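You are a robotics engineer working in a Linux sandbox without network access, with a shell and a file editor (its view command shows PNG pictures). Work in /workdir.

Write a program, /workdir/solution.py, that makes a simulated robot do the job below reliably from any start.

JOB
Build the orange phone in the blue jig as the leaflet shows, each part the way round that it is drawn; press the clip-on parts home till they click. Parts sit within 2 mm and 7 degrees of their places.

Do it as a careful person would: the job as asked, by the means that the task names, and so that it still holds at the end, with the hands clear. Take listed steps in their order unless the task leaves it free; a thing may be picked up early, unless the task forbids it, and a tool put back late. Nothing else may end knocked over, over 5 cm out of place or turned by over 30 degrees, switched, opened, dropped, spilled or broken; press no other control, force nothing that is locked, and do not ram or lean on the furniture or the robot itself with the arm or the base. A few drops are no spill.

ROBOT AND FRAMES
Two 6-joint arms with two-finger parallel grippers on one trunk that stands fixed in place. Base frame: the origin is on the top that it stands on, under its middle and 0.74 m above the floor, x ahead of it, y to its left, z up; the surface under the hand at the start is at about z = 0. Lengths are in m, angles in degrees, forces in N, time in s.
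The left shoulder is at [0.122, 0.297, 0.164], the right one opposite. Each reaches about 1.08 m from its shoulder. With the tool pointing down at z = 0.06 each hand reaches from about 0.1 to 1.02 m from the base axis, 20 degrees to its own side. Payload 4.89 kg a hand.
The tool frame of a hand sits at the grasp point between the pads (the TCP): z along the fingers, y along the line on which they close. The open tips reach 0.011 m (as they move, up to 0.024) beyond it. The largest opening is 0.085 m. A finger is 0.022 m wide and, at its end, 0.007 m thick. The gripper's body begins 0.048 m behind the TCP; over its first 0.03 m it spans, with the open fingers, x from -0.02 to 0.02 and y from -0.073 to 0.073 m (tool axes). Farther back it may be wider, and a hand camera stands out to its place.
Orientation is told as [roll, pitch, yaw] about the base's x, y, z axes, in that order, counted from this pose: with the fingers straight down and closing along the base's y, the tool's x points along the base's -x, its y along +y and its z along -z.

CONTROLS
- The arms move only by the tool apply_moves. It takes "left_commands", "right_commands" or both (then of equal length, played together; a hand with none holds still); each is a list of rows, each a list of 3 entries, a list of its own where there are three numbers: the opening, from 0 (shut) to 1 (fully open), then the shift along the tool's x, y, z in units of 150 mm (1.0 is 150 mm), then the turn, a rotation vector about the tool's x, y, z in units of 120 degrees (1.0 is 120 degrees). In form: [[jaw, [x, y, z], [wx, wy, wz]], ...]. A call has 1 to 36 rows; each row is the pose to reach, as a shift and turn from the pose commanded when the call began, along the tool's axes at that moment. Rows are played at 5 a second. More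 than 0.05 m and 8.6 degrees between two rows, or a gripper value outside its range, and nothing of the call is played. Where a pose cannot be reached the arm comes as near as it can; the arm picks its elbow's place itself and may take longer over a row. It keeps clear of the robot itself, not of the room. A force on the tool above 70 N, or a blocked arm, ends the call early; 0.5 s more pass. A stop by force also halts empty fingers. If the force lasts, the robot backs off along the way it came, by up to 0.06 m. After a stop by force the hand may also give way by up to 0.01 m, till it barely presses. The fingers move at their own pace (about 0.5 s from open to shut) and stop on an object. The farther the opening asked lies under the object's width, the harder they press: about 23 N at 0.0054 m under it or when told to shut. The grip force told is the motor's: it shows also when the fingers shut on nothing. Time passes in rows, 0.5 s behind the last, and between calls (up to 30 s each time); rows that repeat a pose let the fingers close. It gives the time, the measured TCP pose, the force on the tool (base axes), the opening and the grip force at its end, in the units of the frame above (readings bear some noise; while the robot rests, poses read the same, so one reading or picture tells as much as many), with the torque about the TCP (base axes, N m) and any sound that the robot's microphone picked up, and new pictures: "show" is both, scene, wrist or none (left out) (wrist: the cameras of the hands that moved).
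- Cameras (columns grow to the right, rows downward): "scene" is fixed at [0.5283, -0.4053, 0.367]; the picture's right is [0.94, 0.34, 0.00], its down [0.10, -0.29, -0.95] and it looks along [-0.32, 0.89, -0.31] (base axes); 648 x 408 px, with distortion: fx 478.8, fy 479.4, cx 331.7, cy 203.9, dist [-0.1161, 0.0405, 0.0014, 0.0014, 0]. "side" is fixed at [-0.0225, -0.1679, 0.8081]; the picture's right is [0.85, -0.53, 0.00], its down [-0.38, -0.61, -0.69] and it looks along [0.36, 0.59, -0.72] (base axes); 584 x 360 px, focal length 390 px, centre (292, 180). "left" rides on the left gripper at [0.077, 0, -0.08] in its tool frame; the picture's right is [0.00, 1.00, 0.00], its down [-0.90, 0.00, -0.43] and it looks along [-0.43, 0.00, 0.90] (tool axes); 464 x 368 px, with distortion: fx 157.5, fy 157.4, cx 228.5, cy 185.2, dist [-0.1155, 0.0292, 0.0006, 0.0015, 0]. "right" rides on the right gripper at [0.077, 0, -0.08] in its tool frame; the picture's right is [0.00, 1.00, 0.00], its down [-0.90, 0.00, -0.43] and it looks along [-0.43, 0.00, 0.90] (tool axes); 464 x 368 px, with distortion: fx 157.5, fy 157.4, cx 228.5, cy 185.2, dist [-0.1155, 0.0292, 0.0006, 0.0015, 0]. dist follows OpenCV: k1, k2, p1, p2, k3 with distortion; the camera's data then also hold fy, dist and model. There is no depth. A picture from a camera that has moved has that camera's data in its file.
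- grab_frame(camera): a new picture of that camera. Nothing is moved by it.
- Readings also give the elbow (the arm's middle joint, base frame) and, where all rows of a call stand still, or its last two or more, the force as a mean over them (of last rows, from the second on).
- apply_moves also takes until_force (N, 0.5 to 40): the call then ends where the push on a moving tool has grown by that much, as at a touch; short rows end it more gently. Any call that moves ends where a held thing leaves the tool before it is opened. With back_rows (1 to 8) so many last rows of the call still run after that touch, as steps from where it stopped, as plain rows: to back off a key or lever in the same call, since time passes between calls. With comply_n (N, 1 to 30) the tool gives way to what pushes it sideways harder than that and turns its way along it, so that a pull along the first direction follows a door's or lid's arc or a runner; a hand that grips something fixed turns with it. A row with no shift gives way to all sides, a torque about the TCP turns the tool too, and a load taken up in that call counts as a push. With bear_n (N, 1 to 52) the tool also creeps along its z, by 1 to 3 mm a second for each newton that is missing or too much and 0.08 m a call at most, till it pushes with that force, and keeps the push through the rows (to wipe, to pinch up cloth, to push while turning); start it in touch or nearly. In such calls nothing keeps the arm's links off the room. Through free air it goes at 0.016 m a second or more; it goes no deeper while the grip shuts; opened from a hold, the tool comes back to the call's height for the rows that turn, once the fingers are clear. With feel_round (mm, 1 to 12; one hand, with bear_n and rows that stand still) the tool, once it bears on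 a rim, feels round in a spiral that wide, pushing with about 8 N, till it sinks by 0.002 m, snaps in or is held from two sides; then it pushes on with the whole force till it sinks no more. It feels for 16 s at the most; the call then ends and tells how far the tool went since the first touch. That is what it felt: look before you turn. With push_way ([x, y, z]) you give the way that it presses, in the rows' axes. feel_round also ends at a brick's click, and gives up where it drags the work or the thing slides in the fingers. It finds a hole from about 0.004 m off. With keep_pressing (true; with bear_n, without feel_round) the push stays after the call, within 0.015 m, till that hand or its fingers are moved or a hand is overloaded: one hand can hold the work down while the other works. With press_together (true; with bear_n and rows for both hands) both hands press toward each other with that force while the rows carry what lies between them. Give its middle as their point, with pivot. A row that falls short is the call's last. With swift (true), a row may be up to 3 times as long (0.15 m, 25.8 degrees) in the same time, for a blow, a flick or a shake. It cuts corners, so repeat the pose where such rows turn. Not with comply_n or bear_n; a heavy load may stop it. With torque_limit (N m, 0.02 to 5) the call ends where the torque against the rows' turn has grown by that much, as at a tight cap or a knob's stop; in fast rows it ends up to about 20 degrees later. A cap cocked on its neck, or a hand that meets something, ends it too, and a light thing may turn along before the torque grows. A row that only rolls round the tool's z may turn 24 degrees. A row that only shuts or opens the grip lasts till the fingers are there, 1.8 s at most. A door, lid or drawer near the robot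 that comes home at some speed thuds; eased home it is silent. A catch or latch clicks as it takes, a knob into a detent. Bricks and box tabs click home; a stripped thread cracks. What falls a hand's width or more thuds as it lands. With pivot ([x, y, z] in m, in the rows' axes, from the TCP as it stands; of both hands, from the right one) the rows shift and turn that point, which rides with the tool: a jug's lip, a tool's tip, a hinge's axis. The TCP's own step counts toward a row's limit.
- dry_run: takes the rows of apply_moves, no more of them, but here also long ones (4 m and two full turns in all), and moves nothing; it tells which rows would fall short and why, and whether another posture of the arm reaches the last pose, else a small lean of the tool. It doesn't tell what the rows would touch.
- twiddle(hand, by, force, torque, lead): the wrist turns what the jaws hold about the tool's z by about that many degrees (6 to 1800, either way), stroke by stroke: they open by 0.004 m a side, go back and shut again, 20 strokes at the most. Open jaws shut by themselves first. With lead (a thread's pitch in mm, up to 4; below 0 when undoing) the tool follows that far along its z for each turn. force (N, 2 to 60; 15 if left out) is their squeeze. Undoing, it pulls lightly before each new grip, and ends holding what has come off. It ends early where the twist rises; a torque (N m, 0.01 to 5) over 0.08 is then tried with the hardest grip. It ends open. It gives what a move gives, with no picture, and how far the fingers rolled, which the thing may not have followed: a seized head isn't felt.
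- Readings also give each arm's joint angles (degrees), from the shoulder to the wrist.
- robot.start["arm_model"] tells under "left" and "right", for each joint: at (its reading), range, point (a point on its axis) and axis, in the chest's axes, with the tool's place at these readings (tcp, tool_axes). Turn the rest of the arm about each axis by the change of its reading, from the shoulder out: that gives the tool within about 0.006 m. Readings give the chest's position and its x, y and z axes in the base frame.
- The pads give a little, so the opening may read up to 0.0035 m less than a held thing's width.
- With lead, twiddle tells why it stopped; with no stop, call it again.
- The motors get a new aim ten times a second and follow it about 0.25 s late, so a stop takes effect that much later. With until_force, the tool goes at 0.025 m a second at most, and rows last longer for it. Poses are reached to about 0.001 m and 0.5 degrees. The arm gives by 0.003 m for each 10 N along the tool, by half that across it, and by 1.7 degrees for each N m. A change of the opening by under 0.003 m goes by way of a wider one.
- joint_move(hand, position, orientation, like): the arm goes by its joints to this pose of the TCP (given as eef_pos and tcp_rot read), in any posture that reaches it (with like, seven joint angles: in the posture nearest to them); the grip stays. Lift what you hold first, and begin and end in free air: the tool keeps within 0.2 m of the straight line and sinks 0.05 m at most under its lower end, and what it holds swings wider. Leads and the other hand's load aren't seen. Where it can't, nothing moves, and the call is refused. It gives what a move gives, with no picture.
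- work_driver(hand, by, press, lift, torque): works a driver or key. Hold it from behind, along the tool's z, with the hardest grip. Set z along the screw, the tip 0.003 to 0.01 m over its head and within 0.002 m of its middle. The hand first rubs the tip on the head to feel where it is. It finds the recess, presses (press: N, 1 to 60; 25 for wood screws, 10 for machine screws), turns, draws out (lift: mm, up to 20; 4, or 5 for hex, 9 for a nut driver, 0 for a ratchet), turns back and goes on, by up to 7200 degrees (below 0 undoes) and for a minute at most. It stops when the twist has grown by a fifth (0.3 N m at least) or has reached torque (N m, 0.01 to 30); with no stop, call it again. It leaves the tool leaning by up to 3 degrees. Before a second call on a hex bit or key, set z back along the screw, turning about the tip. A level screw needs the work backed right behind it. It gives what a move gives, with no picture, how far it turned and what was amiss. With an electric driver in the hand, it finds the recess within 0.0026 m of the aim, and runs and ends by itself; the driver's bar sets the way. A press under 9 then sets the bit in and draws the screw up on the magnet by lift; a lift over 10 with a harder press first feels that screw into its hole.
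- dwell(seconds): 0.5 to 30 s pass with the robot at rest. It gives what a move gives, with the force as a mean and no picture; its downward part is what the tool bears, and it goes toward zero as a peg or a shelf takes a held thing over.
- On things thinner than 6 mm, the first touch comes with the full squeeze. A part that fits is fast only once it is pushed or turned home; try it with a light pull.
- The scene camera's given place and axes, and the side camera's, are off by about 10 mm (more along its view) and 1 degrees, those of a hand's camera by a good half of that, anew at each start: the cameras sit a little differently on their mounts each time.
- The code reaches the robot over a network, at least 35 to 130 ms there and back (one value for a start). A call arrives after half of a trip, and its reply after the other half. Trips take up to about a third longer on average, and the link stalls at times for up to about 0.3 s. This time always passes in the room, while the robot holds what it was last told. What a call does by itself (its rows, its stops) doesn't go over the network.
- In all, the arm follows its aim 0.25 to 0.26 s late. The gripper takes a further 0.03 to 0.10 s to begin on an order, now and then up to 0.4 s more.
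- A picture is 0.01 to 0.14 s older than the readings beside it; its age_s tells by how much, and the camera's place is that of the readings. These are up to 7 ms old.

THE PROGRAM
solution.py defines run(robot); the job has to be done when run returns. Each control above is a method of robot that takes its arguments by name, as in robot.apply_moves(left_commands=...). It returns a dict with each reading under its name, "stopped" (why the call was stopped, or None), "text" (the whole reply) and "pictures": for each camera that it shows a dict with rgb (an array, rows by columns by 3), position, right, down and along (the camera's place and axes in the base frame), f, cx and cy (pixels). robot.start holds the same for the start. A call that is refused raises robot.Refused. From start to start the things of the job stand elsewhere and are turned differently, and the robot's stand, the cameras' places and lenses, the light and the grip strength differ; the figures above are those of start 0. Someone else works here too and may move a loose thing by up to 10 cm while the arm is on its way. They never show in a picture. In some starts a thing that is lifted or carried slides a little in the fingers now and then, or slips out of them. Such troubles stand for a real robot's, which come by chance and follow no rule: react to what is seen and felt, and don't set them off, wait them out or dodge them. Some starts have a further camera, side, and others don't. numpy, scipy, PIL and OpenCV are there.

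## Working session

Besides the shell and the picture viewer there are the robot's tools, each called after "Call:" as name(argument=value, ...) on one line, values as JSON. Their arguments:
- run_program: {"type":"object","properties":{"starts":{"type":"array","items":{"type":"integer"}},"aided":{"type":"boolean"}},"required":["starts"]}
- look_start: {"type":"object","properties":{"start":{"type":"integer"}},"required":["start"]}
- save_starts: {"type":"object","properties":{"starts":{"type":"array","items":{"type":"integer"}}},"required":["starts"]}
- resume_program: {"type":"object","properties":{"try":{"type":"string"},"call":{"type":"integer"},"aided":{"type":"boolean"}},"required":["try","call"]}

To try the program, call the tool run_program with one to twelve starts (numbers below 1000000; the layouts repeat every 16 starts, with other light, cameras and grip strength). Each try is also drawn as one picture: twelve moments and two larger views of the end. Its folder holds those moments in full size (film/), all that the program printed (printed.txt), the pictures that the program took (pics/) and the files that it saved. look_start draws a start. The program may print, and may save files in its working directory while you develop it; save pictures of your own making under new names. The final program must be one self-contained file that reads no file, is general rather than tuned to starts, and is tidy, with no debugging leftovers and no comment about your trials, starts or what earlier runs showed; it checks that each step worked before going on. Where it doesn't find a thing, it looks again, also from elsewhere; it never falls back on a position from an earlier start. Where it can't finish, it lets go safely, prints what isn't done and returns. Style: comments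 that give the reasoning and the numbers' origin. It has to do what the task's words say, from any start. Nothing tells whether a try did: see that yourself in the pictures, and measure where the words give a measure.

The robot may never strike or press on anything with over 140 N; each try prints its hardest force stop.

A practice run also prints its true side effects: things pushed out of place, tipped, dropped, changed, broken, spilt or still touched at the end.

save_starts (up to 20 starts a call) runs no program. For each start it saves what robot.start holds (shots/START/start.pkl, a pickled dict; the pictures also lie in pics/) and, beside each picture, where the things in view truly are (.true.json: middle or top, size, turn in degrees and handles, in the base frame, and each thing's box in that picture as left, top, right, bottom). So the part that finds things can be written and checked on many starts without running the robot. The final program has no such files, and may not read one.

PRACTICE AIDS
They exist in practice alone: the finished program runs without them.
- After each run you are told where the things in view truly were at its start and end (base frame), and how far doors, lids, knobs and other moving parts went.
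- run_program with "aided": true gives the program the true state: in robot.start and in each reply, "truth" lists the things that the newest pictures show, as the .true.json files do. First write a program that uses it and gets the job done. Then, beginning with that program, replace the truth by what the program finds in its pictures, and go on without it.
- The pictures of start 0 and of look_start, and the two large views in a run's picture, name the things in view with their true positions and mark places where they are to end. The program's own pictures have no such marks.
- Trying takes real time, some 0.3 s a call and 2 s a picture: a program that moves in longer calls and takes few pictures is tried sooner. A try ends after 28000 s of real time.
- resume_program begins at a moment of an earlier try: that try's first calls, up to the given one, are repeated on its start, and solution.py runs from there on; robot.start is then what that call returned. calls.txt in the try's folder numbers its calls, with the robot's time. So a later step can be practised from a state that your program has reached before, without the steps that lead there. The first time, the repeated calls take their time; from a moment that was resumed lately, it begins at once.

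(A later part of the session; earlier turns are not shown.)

```bash
cd /workdir && wc -l src/* && ls runs | tail -15
```

```text
    78 src/00_head.py
   111 src/10_view.py
    62 src/20_room.py
   219 src/30_fit.py
   139 src/35_parts.py
    80 src/38_search.py
   215 src/40_kin.py
   250 src/50_rig.py
   106 src/60_grips.py
   257 src/70_find.py
   392 src/80_work.py
  1909 total
030_start44
030_start45
030_start47
031_start48
031_start49
031_start50
031_start51
031_start52
031_start53
031_start55
031_start57
031_start58
031_start60
031_start62
031_start63
```

```bash
cd /workdir && cat src/80_work.py
```

```text
# ----------------------------------------------------------------------------------------------
# Choosing how to take a part
# ----------------------------------------------------------------------------------------------
UNDER_PEDESTAL = 0.005      # a pedestal is 7 mm high, so the tips may reach this far below a part on it
FERRY = 4.0                 # the cost of setting a part down on the way, to take it anew


def alikes(pose, part, seat):
    """The poses that look the same as this one. The first is turned least from the seat, as it was laid out."""
    poses = [pose @ Frame(R=turn_z(turn)) for turn in range(0, 360, part.symmetry or 30)]
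    return sorted(poses, key=lambda alike: abs(wrap(alike.yaw - seat.yaw)))


def cluttered(view, tool, width, on_bench):
    """The share of the ground under the open fingers that bears something, or is a tray's raised edge."""
    share = 0.0
    for side in BOTH:
        under = tool([0, side * (width / 2 + PLAY + 0.004), fingertip(width)])
        image, valid = view.plan(Frame(under, turn_z(tool.yaw)), (13, 5), 2 * MM)
        strange = strangeness((image @ COLOUR_AXES).transpose(2, 0, 1)) > 35 ** 2
        share += np.mean(valid & (strange | on_bench & (tint(image)[..., 0] > -0.17))) / 2
    return share


def awkwardness(hand, tools, opening):
    """For each tool frame the cost of working there; infinite where the arm cannot come, or not from above."""
    gaps = np.minimum(hand.room_for(tools, opening), hand.room_for([tool.shifted(0.04 * UP) for tool in tools], opening))
    stretch = np.linalg.norm([tool.p[:2] - SHOULDER[:2] * [1, SIDE[hand.side]] for tool in tools], axis=1)
    # Leaned toward its camera, the hand has to keep that over the phone and the trays.
    fits = (gaps > 2 * MM) & [tool(CAMERA_ON_TOOL)[2] > 0.05 and tool.tilt < 46 for tool in tools]
    # Within the last 0.014 m the robot's own model of its body may be stricter than this one.
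    tight = 40 * np.maximum(0, 0.02 - gaps) + 250 * np.maximum(0, 0.014 - gaps) + 2 * (gaps < 0.005)
    return np.where(fits, tight + 4 * np.maximum(0, stretch - 0.7), np.inf)


class Plan:
    """A hand takes a part from this pose with this grip, to its seat or, as a ferry, to a better place."""

    def __init__(self, cost, hand, pose, grip, play, ferry):
        self.cost, self.hand, self.pose, self.grip, self.play, self.ferry = cost, hand, pose, grip, play, ferry
        self.tool = pose @ grip.tool


class Planner:
    """Finds one part and the best way to take it; what has failed before is tried last."""

    def __init__(self, finder, part, built):
        self.finder, self.part, self.relief = finder, part, Relief(built)
        self.hands = [hand for hand in finder.rig.hands.values() if hand.phone]
        self.grips = sorted(all_grips(part, self.relief), key=lambda grip: grip.cost)
        self.last_seen, self.failed = None, []

    def usable_grips(self, hand, pose):
        """Of each kind the best grip for which the fingers have room where the part lies, and their play."""
        if covers(FRAME, self.finder.jig.p, self.finder.jig.yaw, pose.p):
            in_phone = hand.phone.inverse() @ pose
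            grips, play = [grip for grip in self.grips if self.relief.headroom(in_phone(grip.points)) > 0], RELEASE
        else:
            raised = self.part.thin and pose.p[2] - hand.bench > (TRAY_TOP + PEDESTAL_TOP) / 2
            grips, play = [grip for grip in self.grips if grip.under <= (UNDER_PEDESTAL if raised else 1e-6 - SKIM)], PLAY
        return list({grip.kind: grip for grip in grips[::-1]}.values()), play

    def plans(self, hand, pose, view):
        seat, found = hand.phone @ self.part.place, []
        grips, play = self.usable_grips(hand, pose)
        poses = alikes(pose, self.part, seat) if play == PLAY else [pose]
        for grip in grips:
            tools = [alike @ grip.tool for alike in poses]
            *costs, at_seat = awkwardness(hand, tools + [seat @ grip.tool], grip.width + 2 * play)
            for alike, tool, cost in zip(poses, tools, costs):
                if cost == np.inf:
                    continue
                cost += 0.5 * (alike is not poses[0]) + 0.3 * np.linalg.norm(tool.p - hand.tool.p)
                cost += abs(wrap(tool.yaw - hand.tool.yaw)) / 900
                if view and play == PLAY:
                    cost += 8 * cluttered(view, tool, grip.width, pose.p[2] - hand.bench < TRAY_TOP / 2)
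                for bad in self.failed:
                    if np.linalg.norm(bad.tool.p - tool.p) < 0.04:
                        cost += 2 * (tool.R[:, 1] @ bad.tool.R[:, 1]) ** 4
                        cost += 2 * (bad.hand is hand and tool.R[:, 0] @ bad.tool.R[:, 0] > 0.9)
                found.append(Plan(cost + grip.cost + at_seat, hand, alike, grip, play, False))
                if grip.under < 0 or play == PLAY:
                    found.append(Plan(cost + grip.weakness + self.grips[0].cost - self.grips[0].weakness + FERRY,
                                      hand, alike, grip, play, True))
        return [plan for plan in found if plan.cost < np.inf]

    def prospect(self, pose):
        """What it would cost to bring the part straight to its seat from this pose."""
        return min((plan.cost for hand in self.hands for plan in self.plans(hand, pose, None) if not plan.ferry), default=99)

    def best(self, plans):
        """The cheapest of these plans for which the other arm can get out of the way."""
        for plan in sorted(plans, key=lambda plan: plan.cost)[:40]:
            hand, ends = plan.hand, [plan.tool] + [plan.hand.phone @ self.part.place @ plan.grip.tool] * (not plan.ferry)
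            hull = hand_hull(plan.grip.width + 2 * plan.play)
            if all(hand.other.parks(posture(hand.side, [end, end.shifted(0.05 * UP)], hull)[0]) for end in ends):
                return plan
        return None

    def choose_at(self, point, yaw):
        """The plan for the part near this point, or None if it is not there.

        The hand that takes it has to measure it itself; which hand is best may change with what is seen.
        """
        hands, seen = list(self.hands), {}
        latest = Frame([*point[:2], PEDESTAL_TOP], turn_z(yaw)), None
        while hands:
            plans = [plan for hand in hands for plan in self.plans(hand, *seen.get(hand, latest))]
            for plan in plans:
                plan.cost += 0.7 * (plan.hand not in seen)
            plan = self.best(plans)
            if plan and plan.hand in seen:
                return plan
            if seen and not plan:
                break
            hand = plan.hand if plan else max(hands, key=lambda hand: SIDE[hand.side] * point[1])
            try:
                latest = seen[hand] = self.finder.inspect(hand, self.part, point)
            except Trouble as trouble:
                print(f"  {trouble}")
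                hands.remove(hand)
                continue
            if not latest:
                return None
            point = on_level(latest[0])
            self.last_seen = (point, latest[0].yaw)
        if seen:
            raise Trouble("no hand can take it from where it lies")
        return None

    def choose(self):
        for point, yaw in self.finder.whereabouts(self.part, self.last_seen):
            plan = self.choose_at(point, yaw)
            if plan:
                return plan
        return None


# ----------------------------------------------------------------------------------------------
# Building the phone
# ----------------------------------------------------------------------------------------------
SQUEEZE = 0.005         # the opening asked for lies this far under the part's width, which gives about 20 N
ATTEMPTS = 7


def confirm(hand, grip):
    """A held part keeps the pads within about 1 mm of its width."""
    if not -1.5 * MM < hand.opening - grip.width < 1.8 * MM:
        raise Trouble(f"the fingers stand {hand.opening / MM:.1f} mm apart instead of {grip.width / MM:.1f}")


class Fitter:
    """Brings one part from wherever it is to its place in the phone."""

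    def __init__(self, finder, part, built):
        self.rig, self.finder, self.part, self.built = finder.rig, finder, part, built
        self.planner = Planner(finder, part, built)
        self.held = None        # the part's pose in the tool's axes while it is carried
        self.doubted = None

    def sight(self, plan):
        """A last look from just above the part, since someone may have moved it meanwhile."""
        now, compared = fit([plan.hand.look()], self.part.shape, plan.pose, "xy", SOFTS[1:])
        print(f"  hover {(plan.pose.inverse() @ now).p / MM} expl {agreement(compared):.2f}")  #D
        # From here steel can look just like the tray, so a place that was measured twice is believed.
        twice = self.doubted and np.linalg.norm(self.doubted.p - plan.pose.p) < 0.002
        if not twice and (agreement(compared) < 0.1 or np.linalg.norm(now.p - plan.pose.p) > 0.003):
            self.doubted = plan.pose
            self.planner.failed.remove(plan)
            raise Trouble("it does not show where it was seen")

    def pick(self, plan):
        hand, grip, out = plan.hand, plan.grip, plan.pose.R[:, 2]
        hand.jaw = min(hand.jaw, grip.width + 2 * plan.play)     # the fingers open only where they have room
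        hand.travel(plan.tool.shifted(0.018 * out), [plan.tool])
        hand.jaw = grip.width + 2 * plan.play
        self.sight(plan)
        tool = hand.lower(plan.tool, out)
        hand.settle(tool, (0.8, 0.6, 0.25))
        # Closing centres the part between the pads and turns it square to them.
        held, wanted = hand.tool.inverse() @ plan.pose.shifted(tool.p - plan.tool.p), grip.tool.inverse()
        held = Frame([held.p[0], wanted.p[1], held.p[2]], wanted.R)
        hand.set_jaw(grip.width - SQUEEZE)
        print(f"  grip c{grip.closing} l{grip.lean} d {grip.depth / MM:.1f} short {grip.short / MM:.1f} cost {plan.cost:.1f} ferry {plan.ferry} {hand.side}: w {(hand.opening - grip.width) / MM:.1f} f {hand.reading('gripper_force')} {hand.force}")  #D
        confirm(hand, grip)
        # No part weighs 1 N; a tray or the phone that came along would pull with 2 N or more.
        stopped = hand.rows([hand.aim.shifted(height * MM * out) for height in (1.5, 4, 4, 4, 4)])
        print(f"  lift {hand.force}")  #D
        if stopped or hand.force[2] < -1.8:
            hand.rows([tool])
            raise Trouble("it does not come up by itself")
        self.held = held
        ends = np.abs(self.part.shape.points).max(0)
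        hand.load = [[*held(ends * [i, j, 0.5]), 0.005] for i, j in CORNERS]
        hand.rise(0.022, out)
        self.check_hold(plan)

    def check_hold(self, plan):
        """Makes sure that the part is still between the pads and has not slid along them."""
        hand, part = plan.hand, self.part
        view = hand.look()
        confirm(hand, plan.grip)
        expected = view.tool @ self.held
        pose, (compared,) = fit([view], part.shape, expected, "yx"[plan.grip.closing // 90 % 2], SOFTS[1:])
        slid = np.linalg.norm(pose.p - expected.p)
        print(f"  in hand {(expected.inverse() @ pose).p / MM} expl {compared.explained:.2f} w {(hand.opening - plan.grip.width) / MM:.1f} f {hand.reading('gripper_force')}")  #D
        # This one slanted view, half hidden by the fingers, is good to about 2 mm.
        if compared.explained > 0.4 and slid > 2.5 * MM:
            self.held = view.tool.inverse() @ pose
            raise Trouble(f"it has slid by {slid / MM:.1f} mm in the fingers")

    def set_down(self, plan, goal, hover, careful=False):
        """Lets the held part down onto what is under the goal pose, from this height on by feel, and lets go."""
        hand, tool = plan.hand, goal @ self.held.inverse()
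        hand.travel(tool.shifted((hover + 0.012) * UP), [tool])
        if careful:
            self.check_hold(plan)
        hand.settle(hand.lower(tool.shifted(hover * UP)), (0.3, 0.3, 0.8) if careful else (0.8, 0.8, 1.2))
        confirm(hand, plan.grip)
        hand.bear(2, int(1.5 * hover / MM) + 5)     # at 2 N it creeps 0.7 mm a row
        if hand.force[2] < 0.8:
            hand.bear(2, 5)
        print(f"  down {(goal.inverse() @ hand.tool @ self.held).p / MM} {hand.force} {self.rig.sounds}")  #D
        self.let_go(plan)
        hand.rise(hover + 0.012)

    def let_go(self, plan):
        pose = plan.hand.tool @ self.held
        self.planner.last_seen, self.held, plan.hand.load = (on_level(pose), pose.yaw), None, []
        plan.hand.set_jaw(plan.grip.width + 2 * RELEASE)

    def put_aside(self, plan):
        """Sets the held part down where it can be taken again, turned to suit the next grip."""
        hand = plan.hand
        if plan.grip.under < 0:
            choices = ([Frame(spot, turn_z(hand.phone.yaw + turn)) for turn in range(0, 360, 45)]
                       for spot in self.finder.bare_spots(hand, self.part.shape.reach + 0.025))
        else:
            # From the bench a thin part could not be taken up again, so it goes back where it was.
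            # Turned by 20 degrees, it still overhangs its pedestal where the pads take it.
            choices = [[plan.pose @ Frame(R=turn_z(turn)) for turn in ((20, -20) if plan.ferry else (0,))]]
        for goals in choices:
            costs = awkwardness(hand, [goal @ self.held.inverse() for goal in goals], plan.grip.width + 2 * RELEASE)
            costs = [cost + self.planner.prospect(goal) if cost < np.inf else cost for cost, goal in zip(costs, goals)]
            if min(costs) < np.inf:
                return self.set_down(plan, goals[int(np.argmin(costs))], 0.006)
        raise Trouble("there is no spot to set it down on")

    def check_seat(self, hand):
        """Looks whether the part lies in its place; returns where the phone shows."""
        part, seat = self.part, hand.phone @ self.part.place
        view = self.rig.look_at(seat([0, 0, part.shape.level]), CLOSE + 0.3 * part.shape.reach, hands=[hand])
        if not view:
            return hand.phone
        phone, _ = fit([view], assembly(self.built + [part]), hand.phone, "xyZ", SOFTS[1:])
        phone = phone if np.linalg.norm(phone.p - hand.phone.p) < 2 * MM else hand.phone
        seat = phone @ part.place
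        pose, (compared,) = fit([view], part.shape, seat, "xy" + "Z" * bool(part.symmetry), SOFTS[1:])
        off = seat.inverse() @ pose
        print(f"  placed {off.p[:2] / MM} {off.yaw:.1f} expl {compared.explained:.2f}; phone {(hand.phone.inverse() @ phone).p[:2] / MM} {(hand.phone.inverse() @ phone).yaw:.2f} {self.rig.sounds}")  #D
        # Dark parts hardly show against the phone; for them the touch that follows has to tell.
        if compared.explained > 0.35 and (np.linalg.norm(off.p) > 1.5 * MM or abs(off.yaw) > 6) and not self.rig.clicked:
            raise Trouble(f"it lies {np.linalg.norm(off.p) / MM:.1f} mm and {abs(off.yaw):.0f} degrees off its place")
        return phone

    def come_over(self, hand, spot):
        """Brings the shut fingertips to 5 mm over a spot of the seated part; returns the tool that touches it."""
        costs, tools = zip(*[(cost, hand.phone @ tool) for cost, tool in press_tools(self.part, spot, self.planner.relief)])
        costs += awkwardness(hand, tools, 0.0) + [abs(wrap(tool.yaw - hand.tool.yaw)) / 300 for tool in tools]
        hand.jaw = 0.0
        for tool in [tools[index] for index in np.argsort(costs)[:4] if costs[index] < np.inf]:
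            try:
                hand.travel(tool.shifted(0.018 * UP), [tool])
                hand.settle(hand.lower(tool.shifted(0.005 * UP)), (0.8, 0.8, 1.2))
                return tool
            except Trouble as trouble:
                print(f"  pressing another way: {trouble}")
                hand.rise(0.015)
        raise Trouble("the fingers cannot get over it")

    def press(self, hand):
        """Feels the part's height with the shut fingertips, and presses it till it is home."""
        part = self.part
        for spot in part.presses:
            tool = self.come_over(hand, spot)
            hand.bear(2, 13)
            for force in (5, 10, 18, 30):       # the clips take about 10 N at most
                hand.bear(force, 4)
                proud = (hand.tool.p - tool.p)[2]
                print(f"  press {hand.force[2]:.0f}N: {proud / MM:.2f} {self.rig.sounds}")  #D
                home = self.rig.clicked and force >= 10 if part.clips else proud < MM
                if home or not -2 * MM < proud < 3.5 * MM:
                    break
            hand.rise(0.02)
            # The walls of the pockets are 2 mm high, and the arm reads heights to about 0.5 mm.
            if not self.rig.clicked and not -1.4 * MM < proud < MM:
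                raise Trouble(f"its top feels {proud / MM:+.1f} mm off its height")
        if part.clips and not self.rig.clicked:
            raise Trouble("it does not click")

    def recover(self, plan):
        """After a trouble: what is still held is set down where it can be taken again, and the hand comes up."""
        hand = plan.hand
        try:
            if self.held:
                confirm(hand, plan.grip)
                self.put_aside(plan)
        except Trouble as trouble:
            print(f"  {trouble}")
            if plan.grip.width - hand.opening < 1.5 * MM:
                for _ in range(4):      # down to whatever lies under it
                    if hand.force[2] < 0.8:
                        hand.bear(2, 36)
            self.let_go(plan)
        if hand.jaw < hand.opening - MM:
            hand.set_jaw(hand.opening + 2 * RELEASE)
        if hand.tool.p[2] < TRAVEL_HEIGHT - 0.01:
            hand.rise(0.03)

    def attempt(self, plan):
        """One go at the part. Returns whether it is home."""
        hand, part = plan.hand, self.part
        self.planner.failed.append(plan)
        self.rig.sounds = []
        self.pick(plan)
        if plan.ferry:
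            self.put_aside(plan)
            return False
        self.set_down(plan, hand.phone @ part.place, max(part.shape.height + MM, plan.grip.short + 3 * MM), careful=True)
        phone = self.check_seat(hand)
        self.press(hand)
        # The frame has 0.5 mm of play in the jig, and one view measures it to about 0.3 mm.
        change = offset(phone, hand.phone) * (0.4 if self.built else 1)
        for each in self.planner.hands:
            each.phone = nudged(each.phone, change)
        return True

    def fit_in(self):
        """Brings the part home, trying again from wherever it then is. Returns whether that worked."""
        for _ in range(ATTEMPTS):
            plan = None
            try:
                plan = self.planner.choose()
                if not plan:
                    print(f"  the {self.part.name} is not to be found")
                    return False
                if self.attempt(plan):
                    return True
            except Trouble as trouble:
                print(f"  {self.part.name}: {trouble}")
                if plan:
                    self.recover(plan)
                    if self.part.clips and self.rig.clicked:    # it is fast, and must not be pulled at
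                        return True
        return False


def withdraw(rig):
    """Lets go of anything still held, and takes both hands up and away from the work."""
    for hand in rig.hands.values():
        try:
            if hand.jaw < hand.opening - MM:
                hand.set_jaw(hand.opening + 2 * RELEASE)
            if hand.tool.p[2] < TRAVEL_HEIGHT:
                hand.rise(0.03)
            for height in (0.25, 0.18):
                goal = hand.tool.shifted((height - hand.tool.p[2]) * UP)
                path = hand.tool.p[2] < height - 0.03 and hand.path_to(goal)
                if path:
                    hand.follow(path)
        except (Trouble, rig.robot.Refused) as trouble:
            print(f"  {trouble}")


def run(robot):
    rig, built = Rig(robot), []
    try:
        finder = Finder(rig)
        finder.start()
        # Later parts would cover a missing one, so the work ends at the first that does not go in.
        for part in PARTS:
            if not Fitter(finder, part, built).fit_in():
                break
            built.append(finder.wanted.pop(0))
            print(f"{part.name}: in place" + ", clicked home" * part.clips)
    except (Trouble, robot.Refused) as trouble:
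        print(f"stopping: {trouble}")
    withdraw(rig)
    missing = [part.name for part in PARTS if part not in built]
    print("Not done: " + ", ".join(missing) if missing else "The phone is built.")
```

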